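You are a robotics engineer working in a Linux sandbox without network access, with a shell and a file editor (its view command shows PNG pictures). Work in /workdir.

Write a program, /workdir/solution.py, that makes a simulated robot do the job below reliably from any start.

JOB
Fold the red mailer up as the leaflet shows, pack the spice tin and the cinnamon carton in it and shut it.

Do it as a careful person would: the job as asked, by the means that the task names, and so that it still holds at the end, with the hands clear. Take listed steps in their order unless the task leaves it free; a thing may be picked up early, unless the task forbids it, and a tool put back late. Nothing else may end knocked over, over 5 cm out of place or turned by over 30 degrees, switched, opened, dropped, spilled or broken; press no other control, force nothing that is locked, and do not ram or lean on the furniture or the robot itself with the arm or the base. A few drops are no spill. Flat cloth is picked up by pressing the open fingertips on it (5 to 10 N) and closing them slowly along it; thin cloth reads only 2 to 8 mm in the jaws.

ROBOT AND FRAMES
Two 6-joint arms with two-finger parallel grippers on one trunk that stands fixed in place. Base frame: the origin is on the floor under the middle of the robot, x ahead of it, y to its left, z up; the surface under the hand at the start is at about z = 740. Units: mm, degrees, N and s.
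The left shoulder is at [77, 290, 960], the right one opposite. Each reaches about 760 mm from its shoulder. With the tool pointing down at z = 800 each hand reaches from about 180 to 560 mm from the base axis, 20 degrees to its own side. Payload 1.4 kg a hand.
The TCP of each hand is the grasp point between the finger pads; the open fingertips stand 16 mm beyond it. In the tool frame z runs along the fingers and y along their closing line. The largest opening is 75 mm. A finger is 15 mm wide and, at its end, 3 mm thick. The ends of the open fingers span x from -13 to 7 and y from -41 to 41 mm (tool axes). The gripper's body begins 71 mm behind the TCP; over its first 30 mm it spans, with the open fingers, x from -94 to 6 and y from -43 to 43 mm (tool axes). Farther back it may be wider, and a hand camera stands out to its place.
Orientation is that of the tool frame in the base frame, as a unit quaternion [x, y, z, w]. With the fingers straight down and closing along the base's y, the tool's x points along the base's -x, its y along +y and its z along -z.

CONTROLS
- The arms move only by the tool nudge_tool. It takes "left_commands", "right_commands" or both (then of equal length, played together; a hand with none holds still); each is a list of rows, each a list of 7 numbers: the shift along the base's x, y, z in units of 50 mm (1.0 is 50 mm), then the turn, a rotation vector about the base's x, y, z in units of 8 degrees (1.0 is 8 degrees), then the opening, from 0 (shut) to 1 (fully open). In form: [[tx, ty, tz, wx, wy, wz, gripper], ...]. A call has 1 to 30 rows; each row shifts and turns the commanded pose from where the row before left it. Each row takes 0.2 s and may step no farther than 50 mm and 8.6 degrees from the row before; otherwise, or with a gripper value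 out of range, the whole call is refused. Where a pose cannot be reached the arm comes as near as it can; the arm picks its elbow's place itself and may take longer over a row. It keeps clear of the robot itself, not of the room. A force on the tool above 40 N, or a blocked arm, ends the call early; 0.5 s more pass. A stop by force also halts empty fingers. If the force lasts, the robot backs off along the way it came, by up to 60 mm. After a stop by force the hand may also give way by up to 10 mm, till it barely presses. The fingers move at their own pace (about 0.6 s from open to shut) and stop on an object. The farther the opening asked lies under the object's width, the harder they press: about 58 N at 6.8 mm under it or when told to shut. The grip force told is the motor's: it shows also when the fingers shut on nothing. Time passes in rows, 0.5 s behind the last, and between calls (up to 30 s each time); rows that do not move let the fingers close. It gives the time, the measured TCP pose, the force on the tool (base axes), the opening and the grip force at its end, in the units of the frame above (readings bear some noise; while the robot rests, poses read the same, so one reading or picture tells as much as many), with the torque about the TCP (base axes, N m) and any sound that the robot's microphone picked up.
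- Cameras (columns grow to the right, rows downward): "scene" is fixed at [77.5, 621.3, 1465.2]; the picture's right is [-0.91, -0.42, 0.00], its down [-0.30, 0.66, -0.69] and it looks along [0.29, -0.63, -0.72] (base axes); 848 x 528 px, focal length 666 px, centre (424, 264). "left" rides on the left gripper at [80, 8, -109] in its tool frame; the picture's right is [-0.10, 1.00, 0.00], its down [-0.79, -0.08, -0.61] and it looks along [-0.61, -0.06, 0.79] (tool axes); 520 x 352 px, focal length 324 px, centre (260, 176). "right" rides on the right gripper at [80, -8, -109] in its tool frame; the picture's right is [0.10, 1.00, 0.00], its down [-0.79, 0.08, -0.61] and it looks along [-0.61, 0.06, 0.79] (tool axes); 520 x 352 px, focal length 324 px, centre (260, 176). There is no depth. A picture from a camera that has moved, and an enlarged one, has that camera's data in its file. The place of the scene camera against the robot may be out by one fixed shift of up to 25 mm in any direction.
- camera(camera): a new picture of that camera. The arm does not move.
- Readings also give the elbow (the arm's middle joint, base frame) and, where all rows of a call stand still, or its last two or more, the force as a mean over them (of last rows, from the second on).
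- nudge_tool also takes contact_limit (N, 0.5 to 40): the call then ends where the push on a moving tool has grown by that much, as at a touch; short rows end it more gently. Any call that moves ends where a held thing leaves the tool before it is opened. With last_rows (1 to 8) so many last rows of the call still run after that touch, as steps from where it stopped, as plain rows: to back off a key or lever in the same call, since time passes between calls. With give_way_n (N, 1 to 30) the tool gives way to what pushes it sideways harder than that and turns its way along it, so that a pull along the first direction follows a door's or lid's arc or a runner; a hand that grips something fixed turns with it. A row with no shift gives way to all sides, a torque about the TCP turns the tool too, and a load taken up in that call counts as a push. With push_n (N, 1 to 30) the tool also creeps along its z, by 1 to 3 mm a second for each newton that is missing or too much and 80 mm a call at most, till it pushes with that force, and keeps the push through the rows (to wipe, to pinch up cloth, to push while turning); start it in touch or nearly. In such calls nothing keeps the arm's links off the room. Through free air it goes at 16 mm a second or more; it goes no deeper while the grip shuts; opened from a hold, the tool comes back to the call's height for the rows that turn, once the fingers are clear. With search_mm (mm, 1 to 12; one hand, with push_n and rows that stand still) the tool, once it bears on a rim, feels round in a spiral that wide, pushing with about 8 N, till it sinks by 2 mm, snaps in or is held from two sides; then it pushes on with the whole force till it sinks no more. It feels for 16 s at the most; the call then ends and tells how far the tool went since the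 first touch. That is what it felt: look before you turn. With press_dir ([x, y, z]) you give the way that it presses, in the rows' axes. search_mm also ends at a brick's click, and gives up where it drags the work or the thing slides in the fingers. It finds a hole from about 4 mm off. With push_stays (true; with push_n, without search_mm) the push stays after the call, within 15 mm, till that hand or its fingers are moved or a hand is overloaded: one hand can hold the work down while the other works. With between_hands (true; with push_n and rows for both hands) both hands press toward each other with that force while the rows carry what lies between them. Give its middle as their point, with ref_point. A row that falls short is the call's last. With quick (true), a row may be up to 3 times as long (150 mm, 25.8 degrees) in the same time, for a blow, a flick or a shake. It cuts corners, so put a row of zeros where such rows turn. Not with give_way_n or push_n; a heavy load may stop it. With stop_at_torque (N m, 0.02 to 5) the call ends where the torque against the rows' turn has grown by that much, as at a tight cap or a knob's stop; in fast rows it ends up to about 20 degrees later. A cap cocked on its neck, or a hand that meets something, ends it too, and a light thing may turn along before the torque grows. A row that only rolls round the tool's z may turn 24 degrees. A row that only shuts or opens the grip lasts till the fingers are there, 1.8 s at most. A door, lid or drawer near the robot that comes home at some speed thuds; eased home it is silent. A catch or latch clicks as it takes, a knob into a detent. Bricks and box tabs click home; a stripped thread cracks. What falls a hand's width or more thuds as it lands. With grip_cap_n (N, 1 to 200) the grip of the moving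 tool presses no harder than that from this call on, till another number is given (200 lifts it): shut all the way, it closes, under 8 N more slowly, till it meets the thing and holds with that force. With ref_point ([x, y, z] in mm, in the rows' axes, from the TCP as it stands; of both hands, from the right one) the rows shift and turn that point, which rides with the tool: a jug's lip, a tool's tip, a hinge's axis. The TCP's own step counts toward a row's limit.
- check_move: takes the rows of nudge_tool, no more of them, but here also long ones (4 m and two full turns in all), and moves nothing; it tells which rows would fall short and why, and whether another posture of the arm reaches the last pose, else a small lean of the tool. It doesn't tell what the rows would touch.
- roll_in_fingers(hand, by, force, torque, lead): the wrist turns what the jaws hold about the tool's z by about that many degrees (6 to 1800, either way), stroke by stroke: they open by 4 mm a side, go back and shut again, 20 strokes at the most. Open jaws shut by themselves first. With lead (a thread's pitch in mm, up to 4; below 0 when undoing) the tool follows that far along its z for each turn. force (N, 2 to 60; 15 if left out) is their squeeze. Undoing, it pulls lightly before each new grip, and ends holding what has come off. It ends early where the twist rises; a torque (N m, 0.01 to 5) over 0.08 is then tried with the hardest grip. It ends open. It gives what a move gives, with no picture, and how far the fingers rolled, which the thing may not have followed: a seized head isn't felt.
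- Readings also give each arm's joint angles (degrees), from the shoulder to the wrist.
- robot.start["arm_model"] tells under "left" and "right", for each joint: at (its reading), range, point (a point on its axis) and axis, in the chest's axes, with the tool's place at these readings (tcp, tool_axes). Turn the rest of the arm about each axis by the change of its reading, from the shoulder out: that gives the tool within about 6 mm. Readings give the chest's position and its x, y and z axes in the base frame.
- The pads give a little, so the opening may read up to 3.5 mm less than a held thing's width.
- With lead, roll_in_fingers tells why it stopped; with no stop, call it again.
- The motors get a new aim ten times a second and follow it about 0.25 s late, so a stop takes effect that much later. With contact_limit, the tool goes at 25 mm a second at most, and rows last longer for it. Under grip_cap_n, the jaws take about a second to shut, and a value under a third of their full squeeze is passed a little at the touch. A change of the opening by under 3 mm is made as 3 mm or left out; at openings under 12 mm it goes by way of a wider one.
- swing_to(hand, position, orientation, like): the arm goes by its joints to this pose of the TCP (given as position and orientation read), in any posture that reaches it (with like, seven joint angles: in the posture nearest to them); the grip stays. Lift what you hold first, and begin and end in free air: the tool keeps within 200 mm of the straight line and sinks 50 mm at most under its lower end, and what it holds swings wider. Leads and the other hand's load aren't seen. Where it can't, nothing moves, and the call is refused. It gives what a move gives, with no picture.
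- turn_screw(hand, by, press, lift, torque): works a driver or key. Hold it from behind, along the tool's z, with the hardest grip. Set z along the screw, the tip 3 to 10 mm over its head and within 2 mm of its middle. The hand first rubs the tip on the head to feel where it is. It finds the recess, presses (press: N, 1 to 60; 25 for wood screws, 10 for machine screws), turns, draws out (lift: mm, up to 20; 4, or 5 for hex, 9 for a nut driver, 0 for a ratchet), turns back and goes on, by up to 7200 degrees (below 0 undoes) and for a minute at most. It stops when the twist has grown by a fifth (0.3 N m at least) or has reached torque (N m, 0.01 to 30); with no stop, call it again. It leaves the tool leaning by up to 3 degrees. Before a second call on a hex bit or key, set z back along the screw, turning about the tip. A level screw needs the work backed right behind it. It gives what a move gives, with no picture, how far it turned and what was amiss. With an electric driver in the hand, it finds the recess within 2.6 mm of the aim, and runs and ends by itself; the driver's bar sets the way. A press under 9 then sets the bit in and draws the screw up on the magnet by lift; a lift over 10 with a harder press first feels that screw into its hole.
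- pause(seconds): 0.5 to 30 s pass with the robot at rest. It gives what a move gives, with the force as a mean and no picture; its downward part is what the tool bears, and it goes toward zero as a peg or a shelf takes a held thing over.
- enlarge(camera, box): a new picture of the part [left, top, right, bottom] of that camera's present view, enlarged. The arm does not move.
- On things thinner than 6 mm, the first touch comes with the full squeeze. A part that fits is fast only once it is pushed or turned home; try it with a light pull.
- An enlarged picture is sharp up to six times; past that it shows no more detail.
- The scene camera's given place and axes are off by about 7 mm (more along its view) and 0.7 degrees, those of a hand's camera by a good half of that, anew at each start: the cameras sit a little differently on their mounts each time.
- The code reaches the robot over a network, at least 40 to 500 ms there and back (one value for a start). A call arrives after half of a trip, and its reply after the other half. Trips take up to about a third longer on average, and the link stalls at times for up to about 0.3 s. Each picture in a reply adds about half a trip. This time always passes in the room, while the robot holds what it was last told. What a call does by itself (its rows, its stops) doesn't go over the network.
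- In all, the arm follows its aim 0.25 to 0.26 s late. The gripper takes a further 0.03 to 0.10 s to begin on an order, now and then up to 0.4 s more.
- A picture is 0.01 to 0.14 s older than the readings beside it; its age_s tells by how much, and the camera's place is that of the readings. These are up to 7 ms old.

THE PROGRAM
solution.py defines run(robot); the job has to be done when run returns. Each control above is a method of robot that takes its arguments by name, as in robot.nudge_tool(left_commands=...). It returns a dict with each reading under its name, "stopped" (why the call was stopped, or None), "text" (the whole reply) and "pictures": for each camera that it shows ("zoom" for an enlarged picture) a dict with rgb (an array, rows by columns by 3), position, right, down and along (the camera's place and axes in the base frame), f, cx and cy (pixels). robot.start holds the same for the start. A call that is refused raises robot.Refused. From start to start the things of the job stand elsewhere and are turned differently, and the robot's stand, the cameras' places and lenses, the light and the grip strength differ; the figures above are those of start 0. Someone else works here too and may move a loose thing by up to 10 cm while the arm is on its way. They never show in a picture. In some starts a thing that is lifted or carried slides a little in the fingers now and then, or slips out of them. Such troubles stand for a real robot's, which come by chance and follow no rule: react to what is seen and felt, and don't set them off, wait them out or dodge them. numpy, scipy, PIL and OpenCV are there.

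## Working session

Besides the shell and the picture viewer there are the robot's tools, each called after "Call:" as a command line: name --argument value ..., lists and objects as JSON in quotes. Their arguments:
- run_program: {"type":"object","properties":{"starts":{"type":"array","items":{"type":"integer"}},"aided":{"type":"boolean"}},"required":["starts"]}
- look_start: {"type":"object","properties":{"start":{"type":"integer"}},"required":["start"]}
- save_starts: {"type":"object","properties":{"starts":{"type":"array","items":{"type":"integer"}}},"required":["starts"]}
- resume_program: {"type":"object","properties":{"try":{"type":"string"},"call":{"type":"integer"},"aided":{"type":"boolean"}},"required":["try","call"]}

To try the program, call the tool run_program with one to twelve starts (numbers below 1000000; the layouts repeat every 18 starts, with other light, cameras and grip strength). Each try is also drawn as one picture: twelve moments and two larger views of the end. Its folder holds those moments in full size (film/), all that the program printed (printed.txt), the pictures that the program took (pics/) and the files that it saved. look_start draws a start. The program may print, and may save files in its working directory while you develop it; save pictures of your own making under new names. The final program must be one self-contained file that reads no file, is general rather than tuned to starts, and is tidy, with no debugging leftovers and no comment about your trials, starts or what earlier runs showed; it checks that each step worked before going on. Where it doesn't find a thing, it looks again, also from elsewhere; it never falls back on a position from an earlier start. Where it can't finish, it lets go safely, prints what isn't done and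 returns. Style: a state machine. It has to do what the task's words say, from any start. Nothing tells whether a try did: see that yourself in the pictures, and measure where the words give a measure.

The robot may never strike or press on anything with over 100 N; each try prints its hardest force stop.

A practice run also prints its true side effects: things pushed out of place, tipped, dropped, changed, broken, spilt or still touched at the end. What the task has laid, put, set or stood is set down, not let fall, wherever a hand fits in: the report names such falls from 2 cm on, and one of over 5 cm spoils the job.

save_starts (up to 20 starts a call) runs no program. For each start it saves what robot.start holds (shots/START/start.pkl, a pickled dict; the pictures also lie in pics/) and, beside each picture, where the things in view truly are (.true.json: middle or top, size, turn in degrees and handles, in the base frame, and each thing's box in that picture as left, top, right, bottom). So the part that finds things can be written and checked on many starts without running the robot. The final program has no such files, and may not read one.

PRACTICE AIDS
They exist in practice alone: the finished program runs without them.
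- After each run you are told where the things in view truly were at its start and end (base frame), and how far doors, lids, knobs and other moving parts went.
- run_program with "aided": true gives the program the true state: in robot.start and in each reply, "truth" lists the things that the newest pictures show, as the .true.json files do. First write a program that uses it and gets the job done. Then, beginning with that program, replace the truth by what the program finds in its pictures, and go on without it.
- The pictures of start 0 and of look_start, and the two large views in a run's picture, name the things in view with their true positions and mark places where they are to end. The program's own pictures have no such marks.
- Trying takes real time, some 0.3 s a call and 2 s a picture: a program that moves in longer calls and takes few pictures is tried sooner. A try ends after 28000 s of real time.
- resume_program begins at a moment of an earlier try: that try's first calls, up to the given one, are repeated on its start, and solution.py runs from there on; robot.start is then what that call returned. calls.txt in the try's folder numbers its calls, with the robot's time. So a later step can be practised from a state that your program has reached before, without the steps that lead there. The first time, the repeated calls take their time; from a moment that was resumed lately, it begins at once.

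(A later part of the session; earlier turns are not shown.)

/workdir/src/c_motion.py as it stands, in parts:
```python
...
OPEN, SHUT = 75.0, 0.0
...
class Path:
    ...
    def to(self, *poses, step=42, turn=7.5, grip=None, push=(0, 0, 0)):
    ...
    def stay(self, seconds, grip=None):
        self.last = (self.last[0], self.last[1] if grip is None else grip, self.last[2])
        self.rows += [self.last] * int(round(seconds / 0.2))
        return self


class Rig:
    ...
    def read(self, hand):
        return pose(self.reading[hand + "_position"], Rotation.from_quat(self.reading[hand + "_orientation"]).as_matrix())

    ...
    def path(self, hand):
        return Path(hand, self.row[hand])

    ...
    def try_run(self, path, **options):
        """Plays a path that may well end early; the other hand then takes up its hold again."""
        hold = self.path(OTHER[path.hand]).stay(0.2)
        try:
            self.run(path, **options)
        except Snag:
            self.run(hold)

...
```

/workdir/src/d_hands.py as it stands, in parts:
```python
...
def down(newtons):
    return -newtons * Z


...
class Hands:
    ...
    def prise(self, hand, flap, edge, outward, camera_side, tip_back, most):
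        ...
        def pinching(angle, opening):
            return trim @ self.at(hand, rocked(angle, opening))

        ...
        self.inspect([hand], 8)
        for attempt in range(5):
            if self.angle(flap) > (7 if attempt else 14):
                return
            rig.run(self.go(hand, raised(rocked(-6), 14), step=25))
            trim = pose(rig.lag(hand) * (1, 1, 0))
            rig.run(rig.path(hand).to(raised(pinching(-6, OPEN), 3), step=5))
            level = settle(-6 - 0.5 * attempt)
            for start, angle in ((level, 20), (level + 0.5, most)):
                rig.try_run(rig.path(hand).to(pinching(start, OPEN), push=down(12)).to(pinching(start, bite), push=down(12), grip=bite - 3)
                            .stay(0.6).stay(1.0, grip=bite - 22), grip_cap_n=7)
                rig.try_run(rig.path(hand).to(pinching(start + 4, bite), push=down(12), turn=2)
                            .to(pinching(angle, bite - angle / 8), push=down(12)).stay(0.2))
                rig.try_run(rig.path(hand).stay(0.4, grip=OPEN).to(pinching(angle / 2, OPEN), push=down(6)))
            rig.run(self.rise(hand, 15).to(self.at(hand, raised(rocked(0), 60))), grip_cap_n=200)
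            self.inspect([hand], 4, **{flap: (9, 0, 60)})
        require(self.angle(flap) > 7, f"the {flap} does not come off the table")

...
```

```bash
cd /workdir; sed -n 330,600p src/e_job.py
```

```text
        self.roll_wall("right")
        self.release_front()
        self.belief.expect_angle("front", 90, 1)
        self.belief.expect_angle("back", 89, 1)

    # ------------------------------------------------------------ packing

    def extent(self, ware, place):
        """The least and the greatest u and v that a pack takes up in the mailer."""
        corners = apply(inv(self.belief.box), ware.solid(place)[0])[:, :2]
        return corners.min(0), corners.max(0)

    def put_in(self, hand, ware, place):
        """Takes a pack, from the table or from a wrong place in the mailer, and sets it down on the floor.

        The tin goes to the middle. The carton goes behind it, and is let go before the front finger wedges the tin forward.
        """
        rig, other = self.rig, OTHER[hand]
        depth, gap = (3, 0) if ware is TIN else (42, 10)

        def holding(u, z, v=4):
            return self.at(hand, pose((u, v, z), rot(Y, -clear_of_lid(u)) @ rot(Z, -90)) @ grasp(lean))

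        if self.is_inside(place):
            lean, (u, _, heading) = 14, self.in_mailer(place)
            flat = laid((*place[:2], self.belief.place[2] + heading - 180 * (hand == "left")), CARD + 2) @ grasp(lean)
            rig.run(rig.path(hand).to(holding(0, 105, 30), grip=ware.width + 14))
            self.take(hand, ware, about(flat[:3, 3], self.belief.box[:3, 1], -clear_of_lid(u)) @ flat, ware.width + 14)
        else:
            place, lean, _ = self.grip_for(hand, place)
            rig.run(self.swing(other, self.at(other, self.lookout(other)), grip=OPEN))
            self.inspect([other], 8)
            rig.run(self.go(other, pose(60 * Y) @ self.lookout(other)))
            self.take(hand, ware, laid(place) @ grasp(lean))
            self.carry(self.swing(hand, holding(-20, 24, 250), step=25))
            self.carry(rig.path(hand).to(holding(-10, 92, 190), holding(0, 92), step=30))
        self.carry(rig.path(hand).to(holding(0.8 * depth, 50), holding(depth, 22 + gap), step=10))
        self.set_down(holding(depth, CARD + gap + max(rig.lag(hand)[2], 0) + ware.width / 2 * sin(clear_of_lid(depth))), 5)
        self.set_in.add(ware.name)
        rig.run(rig.path(hand).to(holding(0, 110, 30), self.at(hand, self.lookout(hand))))

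    def slide(self, hand, start, shift, newtons):
        """Shut fingertips come down at a point in the mailer and move level from there, pressing down with this force."""
        def tip(u, v, z):
            return self.at(hand, tip_at((u, SIGN[hand] * v, z), edge_hand(14, clear_of_lid(u))))

        rig, end = self.rig, start + (*shift, 0)
        rig.run(rig.path(hand).to(tip(0, SIGN[hand] * 30, 120), tip(*start[:2], 45), grip=SHUT).to(tip(*start), step=8, push=down(newtons))
                .to(tip(*end), step=4, push=down(newtons) + self.belief.box[:3, :2] @ unit(shift) * (0.5 + 0.4 * newtons)).stay(0.4))
        rig.run(rig.path(hand).to(tip(*end[:2], 45), step=12).to(tip(0, SIGN[hand] * 30, 120), self.at(hand, self.lookout(hand))))

    def pack(self, ware, front, back):
        """Sets a pack in, then moves it until it lies between front and back and leaves room for the lid's wings."""
        place, hand = self.fetch(ware)
        (least, most), (u, v, heading) = self.extent(ware, place), self.in_mailer(place)
        graspable = u > -8 and abs(heading - 90) < 35
        if not self.is_inside(place) or (graspable and ware.name not in self.set_in):
            self.put_in(hand, ware, place)
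            return self.state
        shift = np.maximum((front, -74) - least, 0) - np.maximum(most - (back, 74), 0)
        if (abs(shift) < (3.5, 6)).all() or self.visits[self.state] > 5:
            return None
        if shift[0] < 0 and abs(shift[1]) < 6 and most[0] < 36:
            self.slide(hand, vec(most[0] + 13, v, 12), (shift[0] - 8, 0), 0)
        else:
            self.slide(hand, vec(u, v, CARD + Ware.THICK), shift + 3 * unit(shift), 4)
        return self.state

    def pack_tin(self):
        return self.pack(TIN, -62, 2)

    def pack_carton(self):
        return self.pack(CARTON, 2, 62)

    def pack_tight(self):
        return self.pack(TIN, -49, 30)

    # ------------------------------------------------------------ the lid

    def turning_over(self):
        return tip_at((10, 225, 165), flat_hand(25))

    def fold_tuck(self):
        """One hand pinches the upright lid while a fingertip of the other bends the tuck flap over."""
        rig, hand, holder = self.rig, "right", "left"
        hold, crease = tip_at((HALF_DEPTH, 58, 132), overhand(60)), vec(HALF_DEPTH, 25, HEIGHT + LID + CARD / 2)

        def jaws(tip, opening, forward=0):
            rotation = edge_hand(55, forward)
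            return tip_at(tip, rotation, finger(rotation, -X, opening))

        def given():
            return rig.tool(holder) @ inv(self.at(holder, hold))

        self.look_at_lid(lid=(0, -20, 20))
        rig.run(self.go(holder, self.turning_over(), backed(hold, 105), grip=50), self.go(hand, jaws(crease + (35, 130, 46), 0), grip=SHUT))
        rig.run(self.go(holder, hold, step=25).stay(1.0, grip=SHUT))
        require(self.has_card(holder), "the lid is not in the jaws")
        rig.run(self.go(hand, jaws(crease + (35, 0, 46), 0), jaws(crease + (12, 0, 46), 0, 5), step=20))
        angle, newtons = 0, 5
        for _ in range(18):
            goal = min(angle + 20, 102)
            tip = crease + np.interp(goal, (20, 70), (45, 37)) * upright_by(goal) + 3 * upright_by(goal - 90)
            opening = max(HALF_DEPTH + 8 - tip[0], 0)
            T = self.at(hand, jaws(tip, opening, np.interp(goal, (20, 70), (5, -12))))
            self.braced(rig.path(hand).to(given() @ T, step=8, grip=opening, push=self.towards(hand, newtons * upright_by(goal + 90))))
            u, _, z = apply(inv(given() @ self.belief.box) @ rig.tool(hand), finger(T[:3, :3], -X, rig.width(hand))) - crease
            angle, before = (np.degrees(np.arctan2(-u, z)) + 90) % 360 - 86, angle
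            newtons = np.clip(newtons + (14 - (angle - before)) / 8, 3, 11)
            if angle > 92 or not 20 < np.hypot(u, z) < 62:
                break
        free = jaws(crease + (-30, 0, 60), opening, -5)
        self.braced(rig.path(hand).to(given() @ self.at(hand, free), step=12).to(self.at(hand, backed(free, 110))))
        rig.run(rig.path(holder).stay(0.6, grip=50).to(*[self.at(holder, T) for T in (backed(hold, 105), self.turning_over())]))
        self.look_at_lid(tuck=(50, 0, 100), lid=(0, -20, 20))
        return None if self.angle("tuck") > 30 else "fold_tuck"

    def fold_wing(self, hand):
        """One finger carries the wing round to the lid's front while the other stays behind the lid."""
        rig = self.rig

        def jaws(u, v, opening):
            rotation = overhand(55)
            return tip_at((u, v, 116), rotation, finger(rotation, -X, opening))

        rig.run(*[self.go(side, self.lookout(side), grip=OPEN) for side in HANDS])
        self.hold_front(OTHER[hand], 90)
        self.inspect([hand], 5, lid=(0, -12, 12))
        start = jaws(HALF_DEPTH + 30, 125, 0)
        path = self.go(hand, self.turning_over(), backed(start, 70), start, grip=SHUT)
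        for angle in (0, 25, 50, 75, 100, 125, 145, 160):
            radius = np.interp(angle, (25, 60, 100, 140), (38, 35, 35, 42))
            u, v = vec(HALF_DEPTH, 87) + radius * vec(-sin(angle), cos(angle)) + 4 * vec(cos(angle), sin(angle))
            u, opening = (u, HALF_DEPTH + np.interp(angle, (0, 50, 100, 145), (8, 18, 18, 8)) - u) if angle < 160 else (48, 14)
            path.to(self.at(hand, jaws(u, v, opening)), step=10, grip=opening,
                    push=self.towards(hand, -4 * sin(min(angle * 2, 90)) * (angle < 140) * vec(cos(angle), sin(angle), 0)))
            if angle in (25, 75, 125, 160):
                rig.run(path, grip_cap_n=25)
                path = rig.path(hand)
        rig.wait(SETTING_TIME)
        free = jaws(HALF_DEPTH + 6 - OPEN, 50, OPEN)
        rig.run(self.go(hand, free, grip=OPEN, step=9).to(*[self.at(hand, T) for T in (backed(free, 120), self.turning_over())]), grip_cap_n=200)
        self.release_front()
        self.look_at_lid(lid=(0, -20, 20), **{hand + " wing": (96, 0, 120)})
        return None if self.angle(hand + " wing") > 80 else hand + "_wing"

    def right_wing(self):
        return self.fold_wing("right")

    def left_wing(self):
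        return self.fold_wing("left")

    def lower_lid(self):
        """The fold between lid and tuck flap goes deep into the open jaws, which bear down on it and bend the lid over."""
        rig, hand, first = self.rig, "left", self.angle("lid")

        def cradle(lid, gap=1, back=0):
            rotation = edge_hand(35, lid)
            return tip_at(on_lid(lid, LID + CARD / 2, 55, CARD / 2 + gap), rotation, finger(rotation, X) * Y + (6, 0, back - 71))

        rig.run(self.go(hand, raised(cradle(first, 11, 125), 10), cradle(first, 11, 125), grip=OPEN))
        rig.run(self.go(hand, cradle(first, 11, 20), step=15).to(self.at(hand, cradle(first, 3)), step=8, push=down(3)))
        for lid, newtons in ((first, 12), (12, 12), (24, 10), (36, 7), (48, 5)):
            rig.run(self.go(hand, cradle(max(lid, first)), step=8, turn=4, push=down(newtons)))
        rig.run(self.go(hand, cradle(44), push=down(2)).to(self.at(hand, cradle(26, 6, 5)), turn=4).to(self.at(hand, cradle(26, 8, 125)), step=25))
        self.look_at_lid(lid=(22, -8, 64), tuck=(54, 28, 100))
        return None if self.angle("lid") > 10 else "lower_lid"

    def lid_press(self, lid, forward=-8):
        """The pose in which the rear one of two fingers, 50 mm apart, lies on the lid."""
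        rotation = edge_hand(35, forward)
        return tip_at(on_lid(lid, 80, -5), rotation, finger(rotation, X, 50) + 4 * X)

    def tuck_in(self):
        """The jaws straddle the fold between lid and tuck flap, and squeeze the flap inward as they bring the lid down."""
        rig, hand, holder = self.rig, "left", "right"
        first, rest = self.angle("lid"), self.angle("tuck")

        def straddle(lid, tuck, least=None):
            rotation = edge_hand(35, np.clip(lid + tuck / 2 - 95, least or least_forward, 42))
            tip = on_lid(lid, LID, -8, 0) + 34 * upright_by(lid + tuck) + CARD / 2 * upright_by(lid + tuck - 90)
            opening = 68 * cos(tuck / 2) + CARD * sin(tuck / 2)
            return tip_at(tip, rotation, finger(rotation, -X, opening) + 4 * X), opening

        def backing(u, v):
            return tip_at((u, v, 42), flat_hand(67))

        least_forward = easiest((-15, -8, -1, 6), lambda least: self.room(hand, raised(straddle(first, rest, least)[0], 50)), 5)
        start, opening = straddle(first, rest)
        rig.run(self.go(holder, self.lookout(holder), raised(backing(60, 205), 60), backing(95, 150), backing(80, 2), grip=SHUT),
                self.go(hand, raised(start, 50), grip=opening))
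        rig.run(self.go(holder, backing(63, 2), step=5), self.go(hand, raised(start, 8), step=12))
        extra, backstop = np.zeros(3), rig.tool(holder)[:3, 3]
        for lid, tuck in np.maximum([(0, 0), (33, 62), (42, 72), (45, 84), (47, 96), (50, 114), (59, 114), (68, 110)], (first, rest)):
            T, opening = straddle(lid, tuck)
            push = -self.towards(hand, (tuck - rest) / 10 * upright_by(lid + 5))
            for _ in range(4):
                given = pose((rig.tool(holder)[:3, 3] - backstop) * X)
                self.braced(rig.path(hand).to(given @ self.at(hand, T), step=6, turn=4, grip=opening, push=push + extra))
                if np.linalg.norm(rig.lag(hand)) < 3.5:
                    break
                extra = extra + 0.2 * rig.lag(hand)
        self.braced(self.go(hand, self.lid_press(73, 10), grip=50, push=down(4)))
        rig.run(self.go(hand, self.lid_press(78), step=6, push=down(5)).stay(0.4))
        rig.run(self.go(hand, self.lid_press(60), raised(self.lid_press(50), 50), step=10),
                self.go(holder, backing(80, 2), backing(95, 150), raised(backing(60, 205), 60)))
        self.look_at_lid(lid=(76, 20, 92), tuck=(90, 48, 120))
        return None if self.angle("lid") > 62 else "tuck_in"

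    def press_lid(self):
        rig, hand, first = self.rig, "left", min(self.angle("lid"), 84)
        rig.run(self.go(hand, raised(self.lid_press(first), 50), raised(self.lid_press(first), 8), grip=50))
        rig.run(self.go(hand, self.lid_press(84), step=6, push=down(6)).to(self.at(hand, self.lid_press(90)), step=6, push=down(10)))
        rig.wait(SETTING_TIME)
        rig.run(self.go(hand, self.lid_press(84), self.lid_press(76), step=3).to(self.at(hand, raised(self.lid_press(76), 60))))
        self.look_at_lid(lid=(90, 20, 92))
        if self.angle("lid") < 85:
            return "press_lid" if self.angle("lid") > 62 else "tuck_in"
        return None

    # ------------------------------------------------------------ the machine

    def clear_hands(self):
        try:
            self.put_back()
        except Snag as snag:
            print("Could not put the pack back:", snag)
        for hand in sorted(HANDS, key=lambda side: side == self.holder):
            self.let_go(hand)
        self.holder = self.load = None

    def recover(self):
        """Takes the hands away and measures anew where the mailer is and how far its loose panels are folded."""
        done = list(STEPS).index
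        stage, loose = done(self.state), {}
        if done("prise_wing") <= stage <= done("lean_back"):
            loose.update({"back": (0, 100), "lid": (-8, 32), self.worker + " wing": (-24, 60)})
        if done("raise_front") <= stage <= done("left_wall"):
            loose.update({"front": (0, 96), "back": (48, 96)})
        if done("fold_tuck") <= stage:
            loose.update({"lid": (-20, 92), "tuck": (0, 120)})
        self.clear_hands()
        self.find_mailer(**{crease: (self.angle(crease), *span) for crease, span in loose.items()})
        if self.angle("back") < 28:
            return "clear_way"
        return "stand_back" if self.state == "raise_back" else self.state

    def step(self):
        """Runs the present state and gives the next, or None when the job is done."""
        later = iter(list(STEPS)[list(STEPS).index(self.state) + 1:])
        try:
            return getattr(self, self.state)() or next(later, None)
        except (Snag, self.rig.robot.Refused) as snag:
            print(f"Could not {STEPS[self.state]}: {snag}")
            return self.recover()

    def work(self):
        try:
            while self.state:
                self.visits[self.state] += 1
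                require(self.visits[self.state] <= TRIES, f"too many tries to {STEPS[self.state]}")
                self.state = self.step()
            print("The mailer is folded, packed and shut.")
        except (Snag, self.rig.robot.Refused) as snag:
            self.clear_hands()
            print(f"Stopped: {snag}. Not done:", ", ".join(list(STEPS.values())[list(STEPS).index(self.state):]))


def run(robot):
    Job(robot).work()
```

```bash
cd /workdir; cat src/b_vision.py src/b_wares.py
```

```text
# ---------------------------------------------------------------- pictures

class View:
    """A picture with the pose of its camera, sorted into red card, bright background and dark robot."""

    def __init__(self, camera, picture):
        self.camera = camera
        self.rgb = np.asarray(picture["rgb"], np.float32)
        self.f, self.centre = picture["f"], vec(picture["cx"], picture["cy"])
        self.told = pose(picture["position"], frame(picture["along"], np.asarray(picture["right"], float)))
        self.pose = self.told
        self.smooth = cv2.GaussianBlur(self.rgb, (0, 0), 0.8)
        red = redness(self.smooth)
        bright = self.smooth[..., 1] > 0.45 * np.percentile(self.smooth[..., 1], 92)
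        self.card = (red > 0.25).astype(np.float32) - ((red < 0.18) & bright)

    def pixel(self, points):
        local = (points - self.pose[:3, 3]) @ self.pose[:3, :3]
        return self.centre + self.f * local[..., :2] / np.maximum(local[..., 2:], 20)

    def on_level(self, pixels, z):
        rays = np.column_stack([(pixels - self.centre) / self.f, np.ones(len(pixels))]) @ self.pose[:3, :3].T
        return self.pose[:3, 3] + rays * (z - self.pose[2, 3]) / np.minimum(rays[:, 2:], -1e-3)

    def pixel_rates(self, points, normals):
        """How fast each point's pixel moves along its normal under a twist of the point (shift, turn)."""
        local = (points - self.pose[:3, 3]) @ self.pose[:3, :3]
        depth = local[:, 2:]
        rate = self.f / depth * np.column_stack([normals, -(normals * local[:, :2] / depth).sum(1)])
        rate = rate @ self.pose[:3, :3].T
        return np.hstack([rate, np.cross(points, rate)])

    def silhouette(self, slabs, scale=1):
        mask = np.zeros((self.rgb.shape[0] * scale, self.rgb.shape[1] * scale), np.uint8)
        for solid in slabs:
            corners = np.clip(self.pixel(solid) * scale - 0.5, -9000, 9000)
            cv2.fillConvexPoly(mask, cv2.convexHull(np.round(corners.reshape(-1, 2) * 16).astype(np.int32)), 1, shift=4)
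        return mask

    def covers(self, slabs, points):
        """Which points the slabs would hide or back, also beyond the picture's border."""
        wide = copy.copy(self)
        wide.f = self.f / 3
        return sample(wide.silhouette(slabs), wide.pixel(points[None]))[0] > 0


def redness(rgb):
    return (rgb[..., 0] - rgb[..., 1]) / (rgb[..., 0] + rgb[..., 1] + 10)


def sample(image, pixels):
    pixels = (pixels - 0.5).astype(np.float32)
    return cv2.remap(image, pixels[..., 0], pixels[..., 1], cv2.INTER_LINEAR)


def folded_slabs(box, angles):
    return [apply(box @ T, SLABS[name]) for name, T in panel_poses(angles).items()]


def rim_samples(spacing=5.0):
    """Points along the panels' rims, in pairs on both faces, with the rim's direction and the panel's number."""
    rows = []
    for number, (_, _, _, outline) in enumerate(PANELS.values()):
        for a, b in zip(outline, np.roll(outline, -1, 0)):
            count = int(np.linalg.norm(b - a) / spacing)
            rows += [(*(a + (b - a) * (i + 0.5) / count), z, *unit(b - a), 0, number)
                     for i in range(count) for z in (0, CARD)]
    rows = np.array(rows)
    return rows[:, :3], rows[:, 3:6], rows[:, 6].astype(int)


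def carried_by(name):
    return {name} | carried_by(PANELS[name][0]) if name else set()


RIM, RIM_DIRECTION, RIM_PANEL = rim_samples()
RIM_SENSE = np.sign([cv2.contourArea(np.float32(panel[3]), True) for panel in PANELS.values()])
RIM_TURNS_WITH = np.array([[crease in carried_by(name) for crease in CREASES] for name in PANELS])[RIM_PANEL]


def outline_points(view, box, angles):
    """The rim points that lie on the mailer's silhouette: their numbers, places, pixels and outward normals."""
    poses = (box @ np.array([*map(panel_poses(angles).get, PANELS)]))[RIM_PANEL]
    points = np.einsum("nij,nj->ni", poses[:, :3, :3], RIM) + poses[:, :3, 3]
    pixels = view.pixel(points)
    along = view.pixel(points + np.einsum("nij,nj->ni", poses[:, :3, :3], RIM_DIRECTION)) - pixels
    normals = along[:, ::-1] * (1, -1) / (np.linalg.norm(along, axis=1)[:, None] + 1e-9)
    probes = pixels[:, None] + normals[:, None] * vec(-4, -2.5, -0.9, 0.9, 2.5, 4)[:, None]
    covered = sample(view.silhouette(folded_slabs(box, angles), 2), 2 * probes) > 0
    outward = covered[:, 1:3].all(1) & ~covered[:, 3:].any(1)
    inward = covered[:, 3:5].all(1) & ~covered[:, :3].any(1)
    normals[inward] *= -1
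    outermost = ((pixels - pixels[np.arange(len(pixels)) ^ 1]) * normals).sum(1) >= 0
    in_picture = ((pixels > 5) & (pixels < vec(*view.rgb.shape[1::-1]) - 5)).all(1)
    numbers = np.flatnonzero((outward | inward) & outermost & in_picture)
    return numbers, points[numbers], pixels[numbers], normals[numbers]


def card_edges(view, pixels, normals, reach):
    """How far along each normal, within its reach, red card gives way to the background; NaN where it doesn't."""
    steps = np.arange(-np.ceil(reach.max()) - 3, np.ceil(reach.max()) + 3.1, 0.5)
    colours = sample(view.rgb, pixels[:, None] + steps[:, None] * normals[:, None])
    green, red = colours[..., 1], redness(colours)
    valid = (red[:, :-12] > 0.22) & (red[:, 12:] < 0.1) & (green[:, 12:] > 1.5 * green[:, :-12] + 15)
    offset = steps[6:-6] / reach[:, None]
    strength = (green[:, 7:-5] - green[:, 5:-7]) * np.exp(-offset ** 2) * (valid & (abs(offset) <= 1))
    rows, window = np.arange(len(pixels))[:, None], strength.argmax(1)[:, None] + np.arange(2, 11)
    weight = np.maximum(green[rows, window + 1] - green[rows, window - 1], 0) ** 2 + 1e-6
    return np.where(strength.max(1) > 2, (weight * steps[window]).sum(1) / weight.sum(1), np.nan)


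def fingertip_pixel(view, expected):
    """The apex of the dark fingertip near the expected pixel, or None."""
    corner = np.round(expected - (24, 22)).astype(int)
    patch = cv2.resize(view.rgb[corner[1]:corner[1] + 44, corner[0]:corner[0] + 48, 0], None, fx=4, fy=4)
    dark, light = np.percentile(patch[-24:], 3), np.percentile(patch[:100], 25)
    count, labels = cv2.connectedComponents((patch < (dark + light) / 2).astype(np.uint8))
    if light < 1.6 * dark + 10 or count < 2:
        return None
    ys, xs = np.nonzero(labels == np.bincount(labels[-1], minlength=count)[1:].argmax() + 1)
    top = ys < ys.min() + 12
    if ys.min() == 0 or not 170 < top.sum() < 380:
        return None
    return corner + (vec(xs[top].mean(), ys[top].mean()) + 0.5) / 4


# ---------------------------------------------------------------- what the robot believes

def turn_twists(points, axes):
    axes = np.radians(axes)
    return np.hstack([np.cross(points, axes), axes])


def frame_twists(T):
    axes = T[:3, :3].T
    return np.vstack([np.hstack([axes, 0 * axes]), turn_twists(T[:3, 3], axes)])


class Belief:
    """One Kalman filter for the joints' offsets, the cameras' mounts, the mailer's pose and its crease angles."""

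    JOINTS = {"left": slice(0, 6), "right": slice(6, 12)}
    MOUNT = {"left": slice(12, 18), "right": slice(18, 24), "scene": slice(24, 30)}
    JITTER, BOX, ANGLES = slice(30, 36), slice(36, 42), slice(42, 58)
    APEX = vec(3.4, 39.0, 15.2)

    def __init__(self, told_mounts):
        self.told_mount = told_mounts
        self.state = np.zeros(58)
        self.cov = np.diag(np.r_[[0.5, 0.8, 1, 1.3, 1.4, 2.2] * 2, [3, 3, 3, 0.3, 0.3, 0.3] * 2,
                                 [13, 13, 13, 0.6, 0.6, 0.6], [0.1] * 28] ** 2)

    def reset(self, where, values, spread):
        where = np.atleast_1d(np.arange(len(self.state))[where])
        self.state[where] = values
        self.cov[where], self.cov[:, where] = 0, 0
        self.cov[where, where] = np.square(spread)

    @property
    def place(self):
        """The mailer's x, y and heading."""
        return self.state[self.BOX][[0, 1, 5]]

    @property
    def box(self):
        x, y, z, roll, pitch, heading = self.state[self.BOX]
        return pose((x, y, TABLE + z), rot(Z, heading) @ rot((roll, pitch, 0), 1.0))

    @property
    def angles(self):
        return dict(zip(CREASES, self.state[self.ANGLES]))

    def expect_place(self, place, shift, turn, tilt=0.1):
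        self.reset(self.BOX, (*place[:2], 0, 0, 0, place[2]), (shift, shift, 0.1 + tilt, tilt, tilt, turn))

    def expect_angle(self, name, angle, spread):
        self.reset(self.ANGLES.start + CREASES.index(name), angle, spread)

    def true_tool(self, hand, read):
        """Where the tool truly is when the motors read this pose."""
        _, points, axes, _ = arm_posture(hand, read)
        weight = (axes * np.cross(apply(read, (-40, 0, -110)) - points, -Z)).sum(1)
        sag = vec(0, 0.0009, 0.0018, 0.009, 0, 0) * weight + vec(0, 0, 0, 0, 0.35, 0.3) * np.tanh(weight / 11)
        for point, axis, offset in reversed(list(zip(points, axes, self.state[self.JOINTS[hand]] + sag))):
            read = about(point, axis, offset) @ read
        return read

    def reading_for(self, hand, wanted):
        read = wanted
        for _ in range(2):
            read = wanted @ inv(self.true_tool(hand, read)) @ read
        return read

    def aim_view(self, view):
        """Sets the view's camera pose, and gives the twist of the picture's content for each part of the state."""
        twists = np.zeros((len(self.state), 6))
        view.pose = view.told
        if view.camera in HANDS:
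            read = view.told @ inv(self.told_mount[view.camera])
            view.pose = self.true_tool(view.camera, read) @ self.told_mount[view.camera]
            twists[self.JOINTS[view.camera]] = -turn_twists(*arm_posture(view.camera, read)[1:3])
        view.pose = view.pose @ twist(self.state[self.MOUNT[view.camera]]) @ twist(self.state[self.JITTER])
        twists[self.MOUNT[view.camera]] = twists[self.JITTER] = -frame_twists(view.pose)
        return twists

    def sight_fingertips(self, view):
        """The open fingertips show how a hand's camera sits on its mount."""
        mount = self.MOUNT[view.camera]
        for side in (1, -1):
            tip = np.tile(self.APEX * (1, side, 1), (2, 1))
            view.pose = self.told_mount[view.camera] @ twist(self.state[mount])
            expected = view.pixel(tip[0])
            seen = fingertip_pixel(view, expected)
            if seen is None:
                continue
            rates = np.zeros((2, len(self.state)))
            rates[:, mount] = -view.pixel_rates(tip, np.eye(2)) @ frame_twists(view.pose).T
            spread = rates @ self.cov @ rates.T + 0.6 ** 2 * np.eye(2)
            if (seen - expected) @ np.linalg.solve(spread, seen - expected) < 16:
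                gain = self.cov @ rates.T @ np.linalg.inv(spread)
                self.state = self.state + gain @ (seen - expected)
                self.cov = self.cov - gain @ rates @ self.cov

    def fit(self, view, guess=None):
        """Fits the mailer's silhouette to the picture. Gives the share of its edges found, and their number."""
        jitter = 0.1 if view.camera == "scene" else 1.0
        self.reset(self.JITTER, 0, jitter * vec(0.9, 0.9, 0.9, 0.2, 0.2, 0.2))
        prior, prior_weight, cov = self.state.copy(), np.linalg.inv(self.cov), self.cov
        if guess is not None:
            self.state[self.BOX][[0, 1, 5]] = guess
        for limit in (30, 24, 18, 11, 7, 4, 3, 3):
            twists, box, poses = self.aim_view(view), self.box, panel_poses(self.angles)
            twists[self.BOX] = frame_twists(box)
            twists[self.BOX][:3, :3] = np.eye(3)
            creases = [(box @ poses[name], name) for name in CREASES]
            twists[self.ANGLES] = turn_twists([apply(T, PANELS[name][1]) for T, name in creases],
                                              [T[:3, :3] @ CREASE_AXIS[name] for T, name in creases])
            numbers, points, pixels, normals = outline_points(view, box, self.angles)
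            if len(numbers) < 12:
                self.state = prior
                return 0.0, 0
            rates = view.pixel_rates(points, normals) @ twists.T
            rates[:, self.ANGLES] *= RIM_TURNS_WITH[numbers]
            reach = np.clip(3 * np.sqrt(((rates @ self.cov) * rates).sum(1)), 3, limit)
            miss = card_edges(view, pixels, normals, reach)
            found = ~np.isnan(miss)
            rates, miss, scale = rates[found], miss[found], reach[found] / 4
            step = np.zeros(len(prior))
            for _ in range(4):
                weight = 0.4 / (scale ** 2 + (miss - rates @ step) ** 2)
                cov = np.linalg.inv(prior_weight + rates.T @ (rates * weight[:, None]))
                step = cov @ (rates.T @ (weight * miss) - prior_weight @ (self.state - prior))
            self.state = self.state + step
        self.cov = cov
        self.aim_view(view)
        in_sight = (sample(view.card, pixels[:, None] + normals[:, None] * vec(-4, 4)[:, None]) != 0).all(1)
        close = int((abs(miss) < 1.5).sum())
        return close / max(in_sight.sum(), close, 1), close

    def agreement(self, views, angles):
        """Red pixels less background pixels that the mailer would cover if it were folded by these angles."""
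        return sum(float((view.card * view.silhouette(folded_slabs(self.box, angles))).sum()) for view in views)

    def scan_angle(self, views, name, candidates):
        """Takes the crease's angle that explains the pictures best."""
        scores = np.array([self.agreement(views, {**self.angles, name: angle}) for angle in candidates])
        near_best = np.asarray(candidates)[scores > scores.max() - 40]
        self.expect_angle(name, near_best[abs(near_best - self.angles[name]).argmin()], 3 + np.ptp(near_best) / 3)

    def search_place(self, views, middle, shift, turn):
        """The place, within this shift and turn of the middle, where the mailer as folded explains the pictures best."""
        poses = np.array([*map(panel_poses(self.angles).get, PANELS)])[RIM_PANEL[::10]]
        outward = np.cross(RIM_DIRECTION[::10], Z) * RIM_SENSE[RIM_PANEL[::10], None]
        inner, outer = (np.einsum("nij,nj->ni", poses[:, :3, :3], RIM[::10] + margin * outward) + poses[:, :3, 3]
                        for margin in (-7, 9))
        maps = [cv2.GaussianBlur(view.card, (0, 0), 1.5) for view in views]
        for view in views:
            self.aim_view(view)
        for step, step_turn in ((14, 6), (4, 2)):
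            offsets = np.arange(-shift, shift + 1, step)
            spots = np.array([(middle[0] + a, middle[1] + b, TABLE) for a in offsets for b in offsets])
            best = (-np.inf, middle)
            for heading in middle[2] + np.arange(-turn, turn + 1, step_turn):
                box, score = pose((*middle[:2], TABLE), rot(Z, heading)), 0
                for view, image in zip(views, maps):
                    free = ~view.covers(folded_slabs(box, self.angles), apply(box, outer))
                    for points, sign in ((inner, 1), (outer[free], -1)):
                        seen = sign * sample(image, view.pixel(spots[:, None] + points @ box[:3, :3].T))
                        score = score + np.minimum(seen, 0.3 * seen).sum(1)
                best = max(best, (score.max(), (*spots[score.argmax(), :2], heading)))
            middle, shift, turn = best[1], 16, 6
        return vec(*middle)


# ---------------------------------------------------------------- the tin and the carton

def greenness(rgb):
    return (rgb[..., 1] - rgb[..., 0]) / (rgb[..., 1] + rgb[..., 0] + 14)


def yellowness(rgb):
    return (rgb[..., :2].min(-1) - rgb[..., 2]) / (rgb[..., 1] + rgb[..., 2] + 14)


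class Ware:
    """A flat pack with a coloured rim. Its place is x, y and the heading of its long side.

    The levels tell how far its tint lies above the table's, everywhere and at its best: on the table, and in the mailer.
    """

    THICK = 20.0
    SPOKES = np.array([(cos(a), sin(a)) for a in range(0, 360, 10)]).T

    def __init__(self, name, length, width, chamfer, tint, levels):
        self.name, self.length, self.width, self.tint, self.levels = name, length, width, tint, levels
        half = [(length / 2, width / 2 - chamfer), (length / 2 - chamfer, width / 2)]
        self.outline = np.array(mirrored(half + [(-u, v) for u, v in half[::-1]]))

    def solid(self, place, floor=0.0):
        return apply(pose((*place[:2], TABLE + floor), rot(Z, place[2])), slab(self.outline, 0, self.THICK))

    def patches(self, view, inside):
        """The pixels of each patch in the picture that has this pack's colour and about its size."""
        tint, (weak, strong) = self.tint(view.smooth), self.levels[inside]
        tint = tint - np.percentile(tint[view.card < 0], 85)
        count, labels = cv2.connectedComponents(cv2.morphologyEx(np.uint8(tint > weak), cv2.MORPH_CLOSE, np.ones((5, 5))))
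        for label in np.flatnonzero(np.bincount(labels[tint > strong], minlength=count) > 25):
            pixels = np.argwhere(labels == label)[:, ::-1] + 0.5
            sides = cv2.minAreaRect(np.float32(view.on_level(pixels, TABLE + self.THICK)[:, :2]))[1]
            if 0.45 < max(sides) / self.length < 1.7 and min(sides) > 12:
                yield pixels

    def match(self, view, pixels, floor):
        """The place where the pack's outline fits this patch best, and the mean misfit in mm."""
        middle, sides, heading = cv2.minAreaRect(np.float32(view.on_level(pixels, TABLE + floor + 0.7 * self.THICK)[:, :2]))
        reach = (pixels @ self.SPOKES).max(0)
        scale = np.linalg.norm(vec(*middle, TABLE) - view.pose[:3, 3]) / view.f

        def misfit(place):
            return scale * ((view.pixel(self.solid(place, floor).reshape(-1, 3)) @ self.SPOKES).max(0) - reach)

        best = min((least_squares(misfit, (*middle, heading + turn), loss="soft_l1") for turn in (0, 90)), key=lambda fit: fit.cost)
        return best.x, abs(best.fun).mean()

    def sight(self, view, inside=False):
        """The best match in the picture; with a great misfit the pack is partly hidden."""
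        matches = [self.match(view, pixels, CARD * inside) for pixels in self.patches(view, inside)]
        return min(matches, key=lambda match: match[1], default=(None, np.inf))


CARTON = Ware("cinnamon carton", 110, 44, 1, greenness, ((0.06, 0.11), (-0.13, 0.07)))
TIN = Ware("spice tin", 85, 52, 3, yellowness, ((0.12, 0.22), (0.24, 0.32)))
WARES = (CARTON, TIN)
```

```bash
cd /workdir; ls dev; cat dev/build.py; cat dev/harness.py 2>/dev/null | head -150; cat dev/tr.sh; cat dev/x10.py
```

```text
a1.py
a2.py
a3.py
a4.py
a5.py
a6.py
a7.py
a8.py
a9.py
build.py
cl.py
e1.py
e2.py
e3.py
e4.py
e5.py
e6.py
geo0.py
hand.py
harness.py
ld.py
lib0.py
mk.py
mk2.sh
mock.py
model.py
mont.py
pnp.pkl
pnp.py
r1.py
rect.py
t1.py
tr.sh
w.py
x1.py
x10.py
x2.py
x3.py
x4.py
x5.py
x6.py
x7.py
x8.py
x9.py
"""build.py [extra.py ...] [--resume RUN CALL] [--begin STATE] [--stop a,b] [--final]"""
import sys,glob,pickle,base64,zlib
a=sys.argv[1:]
def opt(n,k):
    if n not in a: return None
    i=a.index(n);v=a[i+1:i+1+k];del a[i:i+1+k];return v
res,beg,stop,final=opt('--resume',2),opt('--begin',1),opt('--stop',1),opt('--final',0)
src=''.join(open(f).read() for f in sorted(glob.glob('src/*.py')))
if final is None:
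    R=None
    if res:
        run=sorted(glob.glob('runs/%s*'%res[0]))[-1];R=base64.b64encode(zlib.compress(pickle.load(open(run+'/snaps.pkl','rb'))[int(res[1])])).decode();print(run)
    src+='\nRESUME=%r\nBEGIN=%r\nSTOP=%r\n'%(R,beg and beg[0],stop[0].split(',') if stop else [])+open('dev/harness.py').read()+''.join('\n'+open('dev/'+f).read() for f in a)
compile(src,'solution.py','exec');open('solution.py','w').write(src)
import pickle,base64,zlib,traceback
np.set_printoptions(precision=1,suppress=True,linewidth=200)
class Dev:
    """wraps the robot: counts calls, keeps truth, writes trace"""
    def __init__(s,robot):
        s.robot=robot;s.start=robot.start;s.Refused=robot.Refused;s.n=0;s.truth={};s.t=open('trace.txt','w');s.snaps={};s.job=None;s.note(robot.start);s.pics=[]
    def note(s,r):
        for t in r.get('truth',[]): s.truth[t['name'].replace('red mailer ','')]=t
    def angles(s):
        if 'red mailer' not in s.truth: return ''
        ab=lambda n:''.join(w[0] for w in n.split()).upper() if ' ' in n else n
        m=s.truth['red mailer']
        return f"[{m['centre'][0]:.0f} {m['centre'][1]:.0f} {m['centre'][2]:.0f} {m['yaw']+90:.0f} t{m['tilt']}] "+s.changed()
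    def changed(s):
        ab=lambda n:''.join(w[0] for w in n.split()).upper() if ' ' in n else n
        out=[];old=s.__dict__.setdefault('shown',{})
        for n,t in sorted(s.truth.items()):
            if 'now' in t and abs(t['now']-old.get(n,0))>1.4: out.append(f"{ab(n)}={t['now']:.0f}");old[n]=t['now']
            if n in('spice tin','cinnamon carton'):
                c=np.r_[t['centre'],t['yaw'],t['tilt']]
                if abs(c-old.get(n,0)).max()>1.5:
                    m=s.truth['red mailer'];q=(c[:3]-(*m['centre'][:2],740))@rot(Z,m['yaw']+90);old[n]=c
                    out.append(f"{n.split()[1]}{c.astype(int)}"+(f"in{q.round().astype(int)}" if abs(q[:2]).max()<120 else ''))
        return ' '.join(out)
    def log(s,t):
        p=s.__dict__.pop('pending',None)
        if p:
            g=s.job.rig;Bi=inv(g.belief.box)
            for h in HANDS: p=p.replace('{LAG'+h+'}','lag%s'%np.round(g.lag(h)@Bi[:3,:3].T).astype(int))
            s.t.write(p+'\n')
        if t and '{LAG' in t: s.pending=t
        elif t: s.t.write(t+'\n')
        s.t.flush()
    def __getattr__(s,name):
        def f(**kw):
            s.log('');r=getattr(s.robot,name)(**kw);s.n+=1;s.note(r);g=s.job.rig;old=g.reading;g.reading={**old,**r};t=f"{s.n:3d} {r.get('time_s',0):5.1f} {caller() if name=='nudge_tool' else name} "
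            Bi=inv(g.belief.box)
            for h in HANDS:
                if h+'_commands' in kw: t+=f"{h[0]}:{np.round(apply(Bi@g.tool(h),TIP)).astype(int)} {'{LAG'+h+'}'} F{np.round(r[h+'_wrist_force']@Bi[:3,:3].T).astype(int)} w{r[h+'_gripper_width']:.0f} "+(f"T{np.round(100*np.array(r[h+'_ft_torque'])@Bi[:3,:3].T).astype(int)} " if caller()=='settle' else '')
            if 'camera' in kw: t+=kw['camera']+' '
            for k,v in r.items():
                if (v is not None) and not(k.startswith(('left_','right_','chest','left joints','right joints')) or k in('time_s','text','pictures','truth','arm_model','taken')): t+=f"<{k}:{str(v)[:75]}> "
            for w in('click','thud','crack','sound','hear'):
                if w in r.get('text','') and w not in t: i=r['text'].index(w);t+=f"<TEXT {r['text'][max(0,i-30):i+40]!r}> "
            s.log(t+(s.angles() if 'camera' not in kw else ''));g.reading=old
            return r
        return f
    def snap(s,state):
        j=s.job;g=j.rig
        d=dict(job={k:v for k,v in j.__dict__.items() if k not in('rig','step')},belief=g.belief.__dict__,aim=g.aim,row=g.row,sense=g.sense,clicks=g.clicks,reading={k:v for k,v in g.reading.items() if k not in('pictures','truth','text')},truth=s.truth,n=s.n,state=state)
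        s.snaps[s.n]=pickle.dumps(d);pickle.dump(s.snaps,open('snaps.pkl','wb'));s.log(f'--- {state} @{s.n}')
import sys
def caller():
    f=sys._getframe(2)
    while f.f_code.co_name in('call','send','run','braced','try_run','carry'): f=f.f_back
    return f.f_code.co_name
_fit=Belief.fit
def fit_dbg(self,view,guess=None):
    DEV.log('')
    r=_fit(self,view,guess);im=np.ascontiguousarray(view.rgb[...,::-1].astype(np.uint8))
    for sl in folded_slabs(self.box,self.angles): cv2.polylines(im,[np.round((np.clip(view.pixel(sl[1]),-2000,2000)-.5)*8).astype(np.int32)],1,(0,255,255),1,cv2.LINE_AA,3)
    cv2.imwrite(f'fit_{DEV.n:03d}_{view.camera}.jpg',im)
    DEV.log(f"    fit {r[0]:.2f}/{r[1]} {self.place} "+' '.join(f"{''.join(w[0] for w in n.split())}={a:.0f}" for n,a in self.angles.items() if abs(a)>1.5))
    return r
Belief.fit=fit_dbg
def shot(cam='scene',P=(0,0,40),half=170):
    g=DEV.job.rig
    if cam!='scene': return DEV.camera(camera=cam)
    v=View.__new__(View);v.__dict__.update(DEV.job.scene_view);P=apply(g.belief.box,P);u=v.pixel(P);w=half*v.f/((P-v.pose[:3,3])@v.pose[:3,2])
    DEV.enlarge(camera='scene',box=[int(x) for x in(max(0,u[0]-w*1.6),max(0,u[1]-w),min(848,u[0]+w*1.6),min(528,u[1]+w))])
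class Halt(Exception): pass
_sight=Ware.sight
def sight_dbg(self,view,inside=False):
    r=_sight(self,view,inside);DEV.log('');t=DEV.truth.get(self.name)
    DEV.log(f"    sight {self.name[:5]} {view.camera} {r[0]} mis {r[1]:.1f}"+(f" err {r[0][:2]-t['centre'][:2]}" if t and r[0] is not None else ''))
    return r
Ware.sight=sight_dbg
_print=print
def print(*a): DEV.log('!!! '+' '.join(map(str,a)));_print(f'@{DEV.n}',*[str(x)[:150] for x in a])
def run(robot):
    global DEV
    DEV=Dev(robot)
    if RESUME:
        d=pickle.loads(zlib.decompress(base64.b64decode(RESUME)));job=Job.__new__(Job)
        job.__dict__.update(holder=None,load=None,last_seen={},set_in=set(),visits=dict.fromkeys(STEPS,0),table_edge=200,creased=True);d['job'].pop('bench',None);job.__dict__.update(d['job']);job.visits={**dict.fromkeys(STEPS,0),**job.visits}
        g=job.rig=Rig.__new__(Rig);g.robot=DEV;g.reading=d['reading'];g.aim,g.row,g.sense=d['aim'],d['row'],d['sense'];g.clicks=d.get('clicks',0);g.belief=Belief.__new__(Belief);g.belief.__dict__.update(d['belief'])
        DEV.truth=d['truth'];DEV.n=d['n'];job.state=BEGIN or d['state'];job.visits[job.state]=max(job.visits[job.state]-1,0)
    else:
        job=Job(DEV);v=job.rig.view('scene');v.rgb=v.smooth=v.card=None;job.scene_view=v.__dict__
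    DEV.job=job
    step=job.step
    def traced():
        DEV.snap(job.state)
        if job.state in STOP or job.visits[job.state]>MAXV+2*job.state.startswith(('pack','prise')): raise Halt
        return step()
    job.step=traced
    try: job.work()
    except Halt: pass
    except Exception: DEV.log(traceback.format_exc());_print(traceback.format_exc().strip().splitlines()[-1][:160], "in", [f.name for f in traceback.extract_tb(sys.exc_info()[2])][3:])
    DEV.log('--- end');again={k:v for k,v in job.visits.items() if v>1+(k in('pack_tin','pack_carton'))+(k=='pack_tin')}
    if again: _print('again',again)
MAXV=3
#!/bin/bash
# tr.sh RUN [from-call] [to-call] [width]
cd /workdir; [ "$1" = last ] && r=$(ls -d runs/* | tail -1) || r=$(ls -d runs/$1 runs/$1* 2>/dev/null | head -1)
python3 - $r ${2:-0} ${3:-9999} ${4:-170} <<'P'
import sys,re
r,a,b,w=sys.argv[1],*map(int,sys.argv[2:]);n=0
for l in open(r+'/trace.txt'):
    m=re.match(r' *(\d+) +[\d.]+ (.*)',l)
    if m: n=int(m[1]);l=f'{n} {m[2]}'
    if not a<=n<=b or re.search(r' camera \w+ *(<.*)?$',l) or l.startswith('  File'): continue
    l=re.sub(r' +',' ',re.sub(r'\[ +','[',l.strip()));l=re.sub(r' [lr](fe|be|o|t|i)=(90|89|91)','',l).replace(' 741 ',' ').replace(' t0]',']');l=re.sub(r'<stops so far[^>]*> ?','',l)
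    print(l[:w])
P
def raise_front(self):
    rig,hand,holder=self.rig,'left','right'
    rig.run(self.press(holder, standing(-15, 58, edge_hand(40)), 24))
    edge,outward,camera_side,tip_back=vec(-124,60,0),-X,Y,20
    gap=6;upright = rot(np.cross(Z, camera_side), tip_back) @ frame(-Z, camera_side)
    pin, bite = edge + (gap - OPEN) * outward + CARD * Z, OPEN - gap
    def rocked(angle, opening=OPEN): return tip_at(pin, rot(np.cross(outward, Z), angle) @ upright, finger(upright, -outward, opening) + 4 * X)
    def pinching(angle, opening): return trim @ self.at(hand, rocked(angle, opening))
    def tips():
        T=inv(self.belief.box)@rig.tool(hand);w=rig.width(hand)
        return [apply(T,finger(upright,d,w)+4*X) for d in(outward,-outward)]
    rig.run(self.go(hand, raised(rocked(0), 100), raised(rocked(0), 60), grip=OPEN));self.inspect([hand], 8)
    rig.run(self.go(hand, raised(rocked(-2), 12), step=25));trim = pose(rig.lag(hand) * (1, 1, 0))
    for cap,n in((7,12),(7,20),(10,14),(10,20),(14,22),(18,26)):
        rig.run(self.go(hand, raised(rocked(-2), 10), step=25,grip=OPEN))
        level=-2
        rig.run(rig.path(hand).to(pinching(level, OPEN), step=5).to(pinching(level,OPEN), push=down(n)).to(pinching(level, bite), push=down(n), grip=bite - 3).stay(0.6).stay(1.0,grip=bite-22),grip_cap_n=cap)
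        t=f'CAP {cap} {n}: '
        for a in(level,6,11,15,19):
            rig.try_run(rig.path(hand).to(pinching(a,bite-max(a,0)/8),push=down(n),turn=3));o,p=tips()
            t+=f'| {a}: w{rig.width(hand):.1f} f{rig.reading["left_finger_force"]:.1f} pin{p[0]:.0f} oz{o[2]:.1f} FW{DEV.truth["front wall"]["now"]:.0f} '
            if rig.width(hand)<55: break
        DEV.log('');DEV.log(t)
        rig.try_run(rig.path(hand).stay(0.6, grip=OPEN))
    raise Halt
Job.raise_front=raise_front
```

```bash
cd /workdir; python3 - <<'E'
import re
p='src/d_hands.py';s=open(p).read()
old=s[s.index("            for start, angle in ((level, 20)"):s.index("                rig.try_run(rig.path(hand).stay(0.4, grip=OPEN).to(pinching(angle / 2")]
new='''            for start, angle in ((level - 0.5, 20), (level, most)):
                rig.try_run(rig.path(hand).to(pinching(start, OPEN), push=down(18)).to(pinching(start, bite), push=down(18), grip=bite - 3)
                            .stay(0.6).stay(1.0, grip=bite - 22), grip_cap_n=11)
                rig.try_run(rig.path(hand).to(pinching(start + 4, bite), push=down(18), turn=2)
                            .to(pinching(angle, bite - angle / 8), push=down(18)).stay(0.2))
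'''
s=s.replace(old,new);open(p,'w').write(s)
E
dev/tr.sh 066_start8 136 160 200; echo; dev/tr.sh 066_start4 113 128 200
```

```text
136 fold_ears l:[12 184 53] lag[-2 1 -3] F[-2 0 1] w0 [392 2 1] LBE=86
137 fold_ears l:[0 213 160] lag[0 2 0] F[6 -3 2] w0 [393 2 1]
fit 1.00/112 [389. 3.4 0.8] f=86 b=65 lfe=88 lbe=82 lw=2 rfe=88 rbe=81
--- left_wall @138
139 prop_back l:[68 83 30] lag[11 2 4] F[-6 -1 3] w0 [391 3 2] BW=89
140 prop_back l:[27 203 73] lag[3 2 1] F[4 2 -2] w0 [391 3 2]
141 roll_wall l:[-25 244 13] lag[3 0 -1] F[-1 1 3] w0 r:[-64 -65 31] lag[1 1 1] F[3 2 1] w2 [391 1 757 2 t9] ROW=9
142 roll_wall l:[-25 204 12] lag[3 -1 0] F[0 2 2] w0 [391 1 757 2 t9] LOW=2
143 roll_wall r:[-65 -62 23] lag[2 3 3] F[0 -4 20] w2 [393 0 1] LIW=7 LOW=13 LWT=8 ROW=1
144 roll_wall l:[-25 109 86] lag[3 4 -3] F[0 2 1] w58 [393 0 1] LBE=90 LIW=6 LOW=90
145 roll_wall l:[-26 82 73] lag[4 1 2] F[0 3 2] w58 [393 0 1] LIW=13 LWT=34
146 roll_wall l:[-26 78 48] lag[4 -3 7] F[1 -1 -2] w58 [393 0 1] LIW=11 LWT=88
147 roll_wall l:[-25 76 38] lag[3 2 1] F[-3 2 3] w46 [393 0 742 1] LFE=94 LIW=26 LWT=96
148 roll_wall l:[-24 83 30] lag[2 3 -2] F[-2 3 3] w28 [393 0 742 1] LFE=90 LIW=56
149 roll_wall l:[-24 92 31] lag[2 3 -7] F[1 -5 5] w11 [393 1 742 1 t1] FW=86 LIW=109 LWT=70
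150 roll_wall l:[-24 93 29] lag[2 2 -3] F[-2 0 15] w9 [393 1 1] BW=87
151 roll_wall l:[-25 92 29] lag[3 5 -2] F[-5 6 15] w10 [393 1 1] LIW=103 LWT=77
152 roll_wall l:[-25 93 28] lag[3 5 0] F[-5 7 14] w15 <heard:click, click> [393 1 1] LIW=92 LWT=88
153 roll_wall l:[-25 94 28] lag[3 5 1] F[-3 8 13] w19 [393 1 1] LIW=90 LWT=90
154 roll_wall l:[-23 93 107] lag[1 3 3] F[0 -1 -2] w36 [394 0 1] LBE=86 LFE=88 LIW=62 LOW=52 LWT=52
--- right_wall @154
155 hold_front l:[-60 52 32] lag[-1 6 -6] F[0 -1 5] w2 [395 0 742 1] LFE=82 LOW=43
156 hold_front l:[-60 55 30] lag[0 3 -4] F[-5 3 23] w2 [395 0 742 1]
157 release_front r:[-64 -59 106] lag[1 0 0] F[0 -1 -3] w40 [395 0 742 1]
158 roll_wall l:[-59 58 38] lag[-1 5 -6] F[0 -3 5] w2 r:[-25 -243 13] lag[3 -1 -1] F[0 -1 3] w0 [395 2 757 1 t9] FW=85
159 roll_wall r:[-22 -205 11] lag[0 2 1] F[0 -2 2] w0 [396 2 757 1 t9] ROW=3 RWT=2
160 roll_wall l:[-60 53 30] lag[-1 5 -4] F[-4 3 22] w2 [397 1 742 1] RIW=8 ROW=14 RWT=9

113 pause [420 3 1]
114 raise_front l:[-62 64 18] lag[1 -6 8] F[0 0 15] w2 [380 10 742 0] FW=86
fit 0.75/101 [388. 6.2 -0.2] f=86 b=76 lbe=-5 rbe=-9
--- right_ears @115
116 fold_ears r:[-31 -74 31] lag[7 -4 0] F[0 1 -5] w0 [380 10 742 0] RFE=131
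117 fold_ears r:[-44 -64 30] lag[10 -2 1] F[3 -2 -3] w0 [380 10 742 0] RFE=157
118 pause [380 10 0]
119 fold_ears r:[-13 -186 50] lag[3 1 0] F[-1 0 -2] w0 [380 10 0] RFE=91
120 fold_ears r:[69 -87 35] lag[-25 21 -4] F[-3 -8 3] w0 [384 18 4] BW=90 RBE=55
121 pause [385 18 4]
122 fold_ears r:[12 -186 51] lag[-2 1 -1] F[-4 2 2] w0 [380 15 742 1] BW=86 RBE=29
!!! Could not fold the right ears in: the right back ear does not give
123 let_go r:[12 -186 52] lag[0 0 -1] F[-2 1 2] w12 [380 15 742 1]
124 let_go r:[-2 -243 177] lag[3 -1 3] F[0 1 -2] w12 [380 15 742 1]
125 let_go l:[-75 70 5] lag[9 -9 13] F[2 0 4] w14 [377 19 2] BW=83 FW=76
126 let_go l:[-104 123 141] lag[34 -29 28] F[0 0 -2] w14 [335 65 0] BW=78 FW=59
127 overview l:[-88 160 215] lag[37 -27 29] F[-5 1 -2] w75 r:[-51 -146 241] lag[1 -1 3] F[-2 -2 -1] w75 [335 65 0]
```

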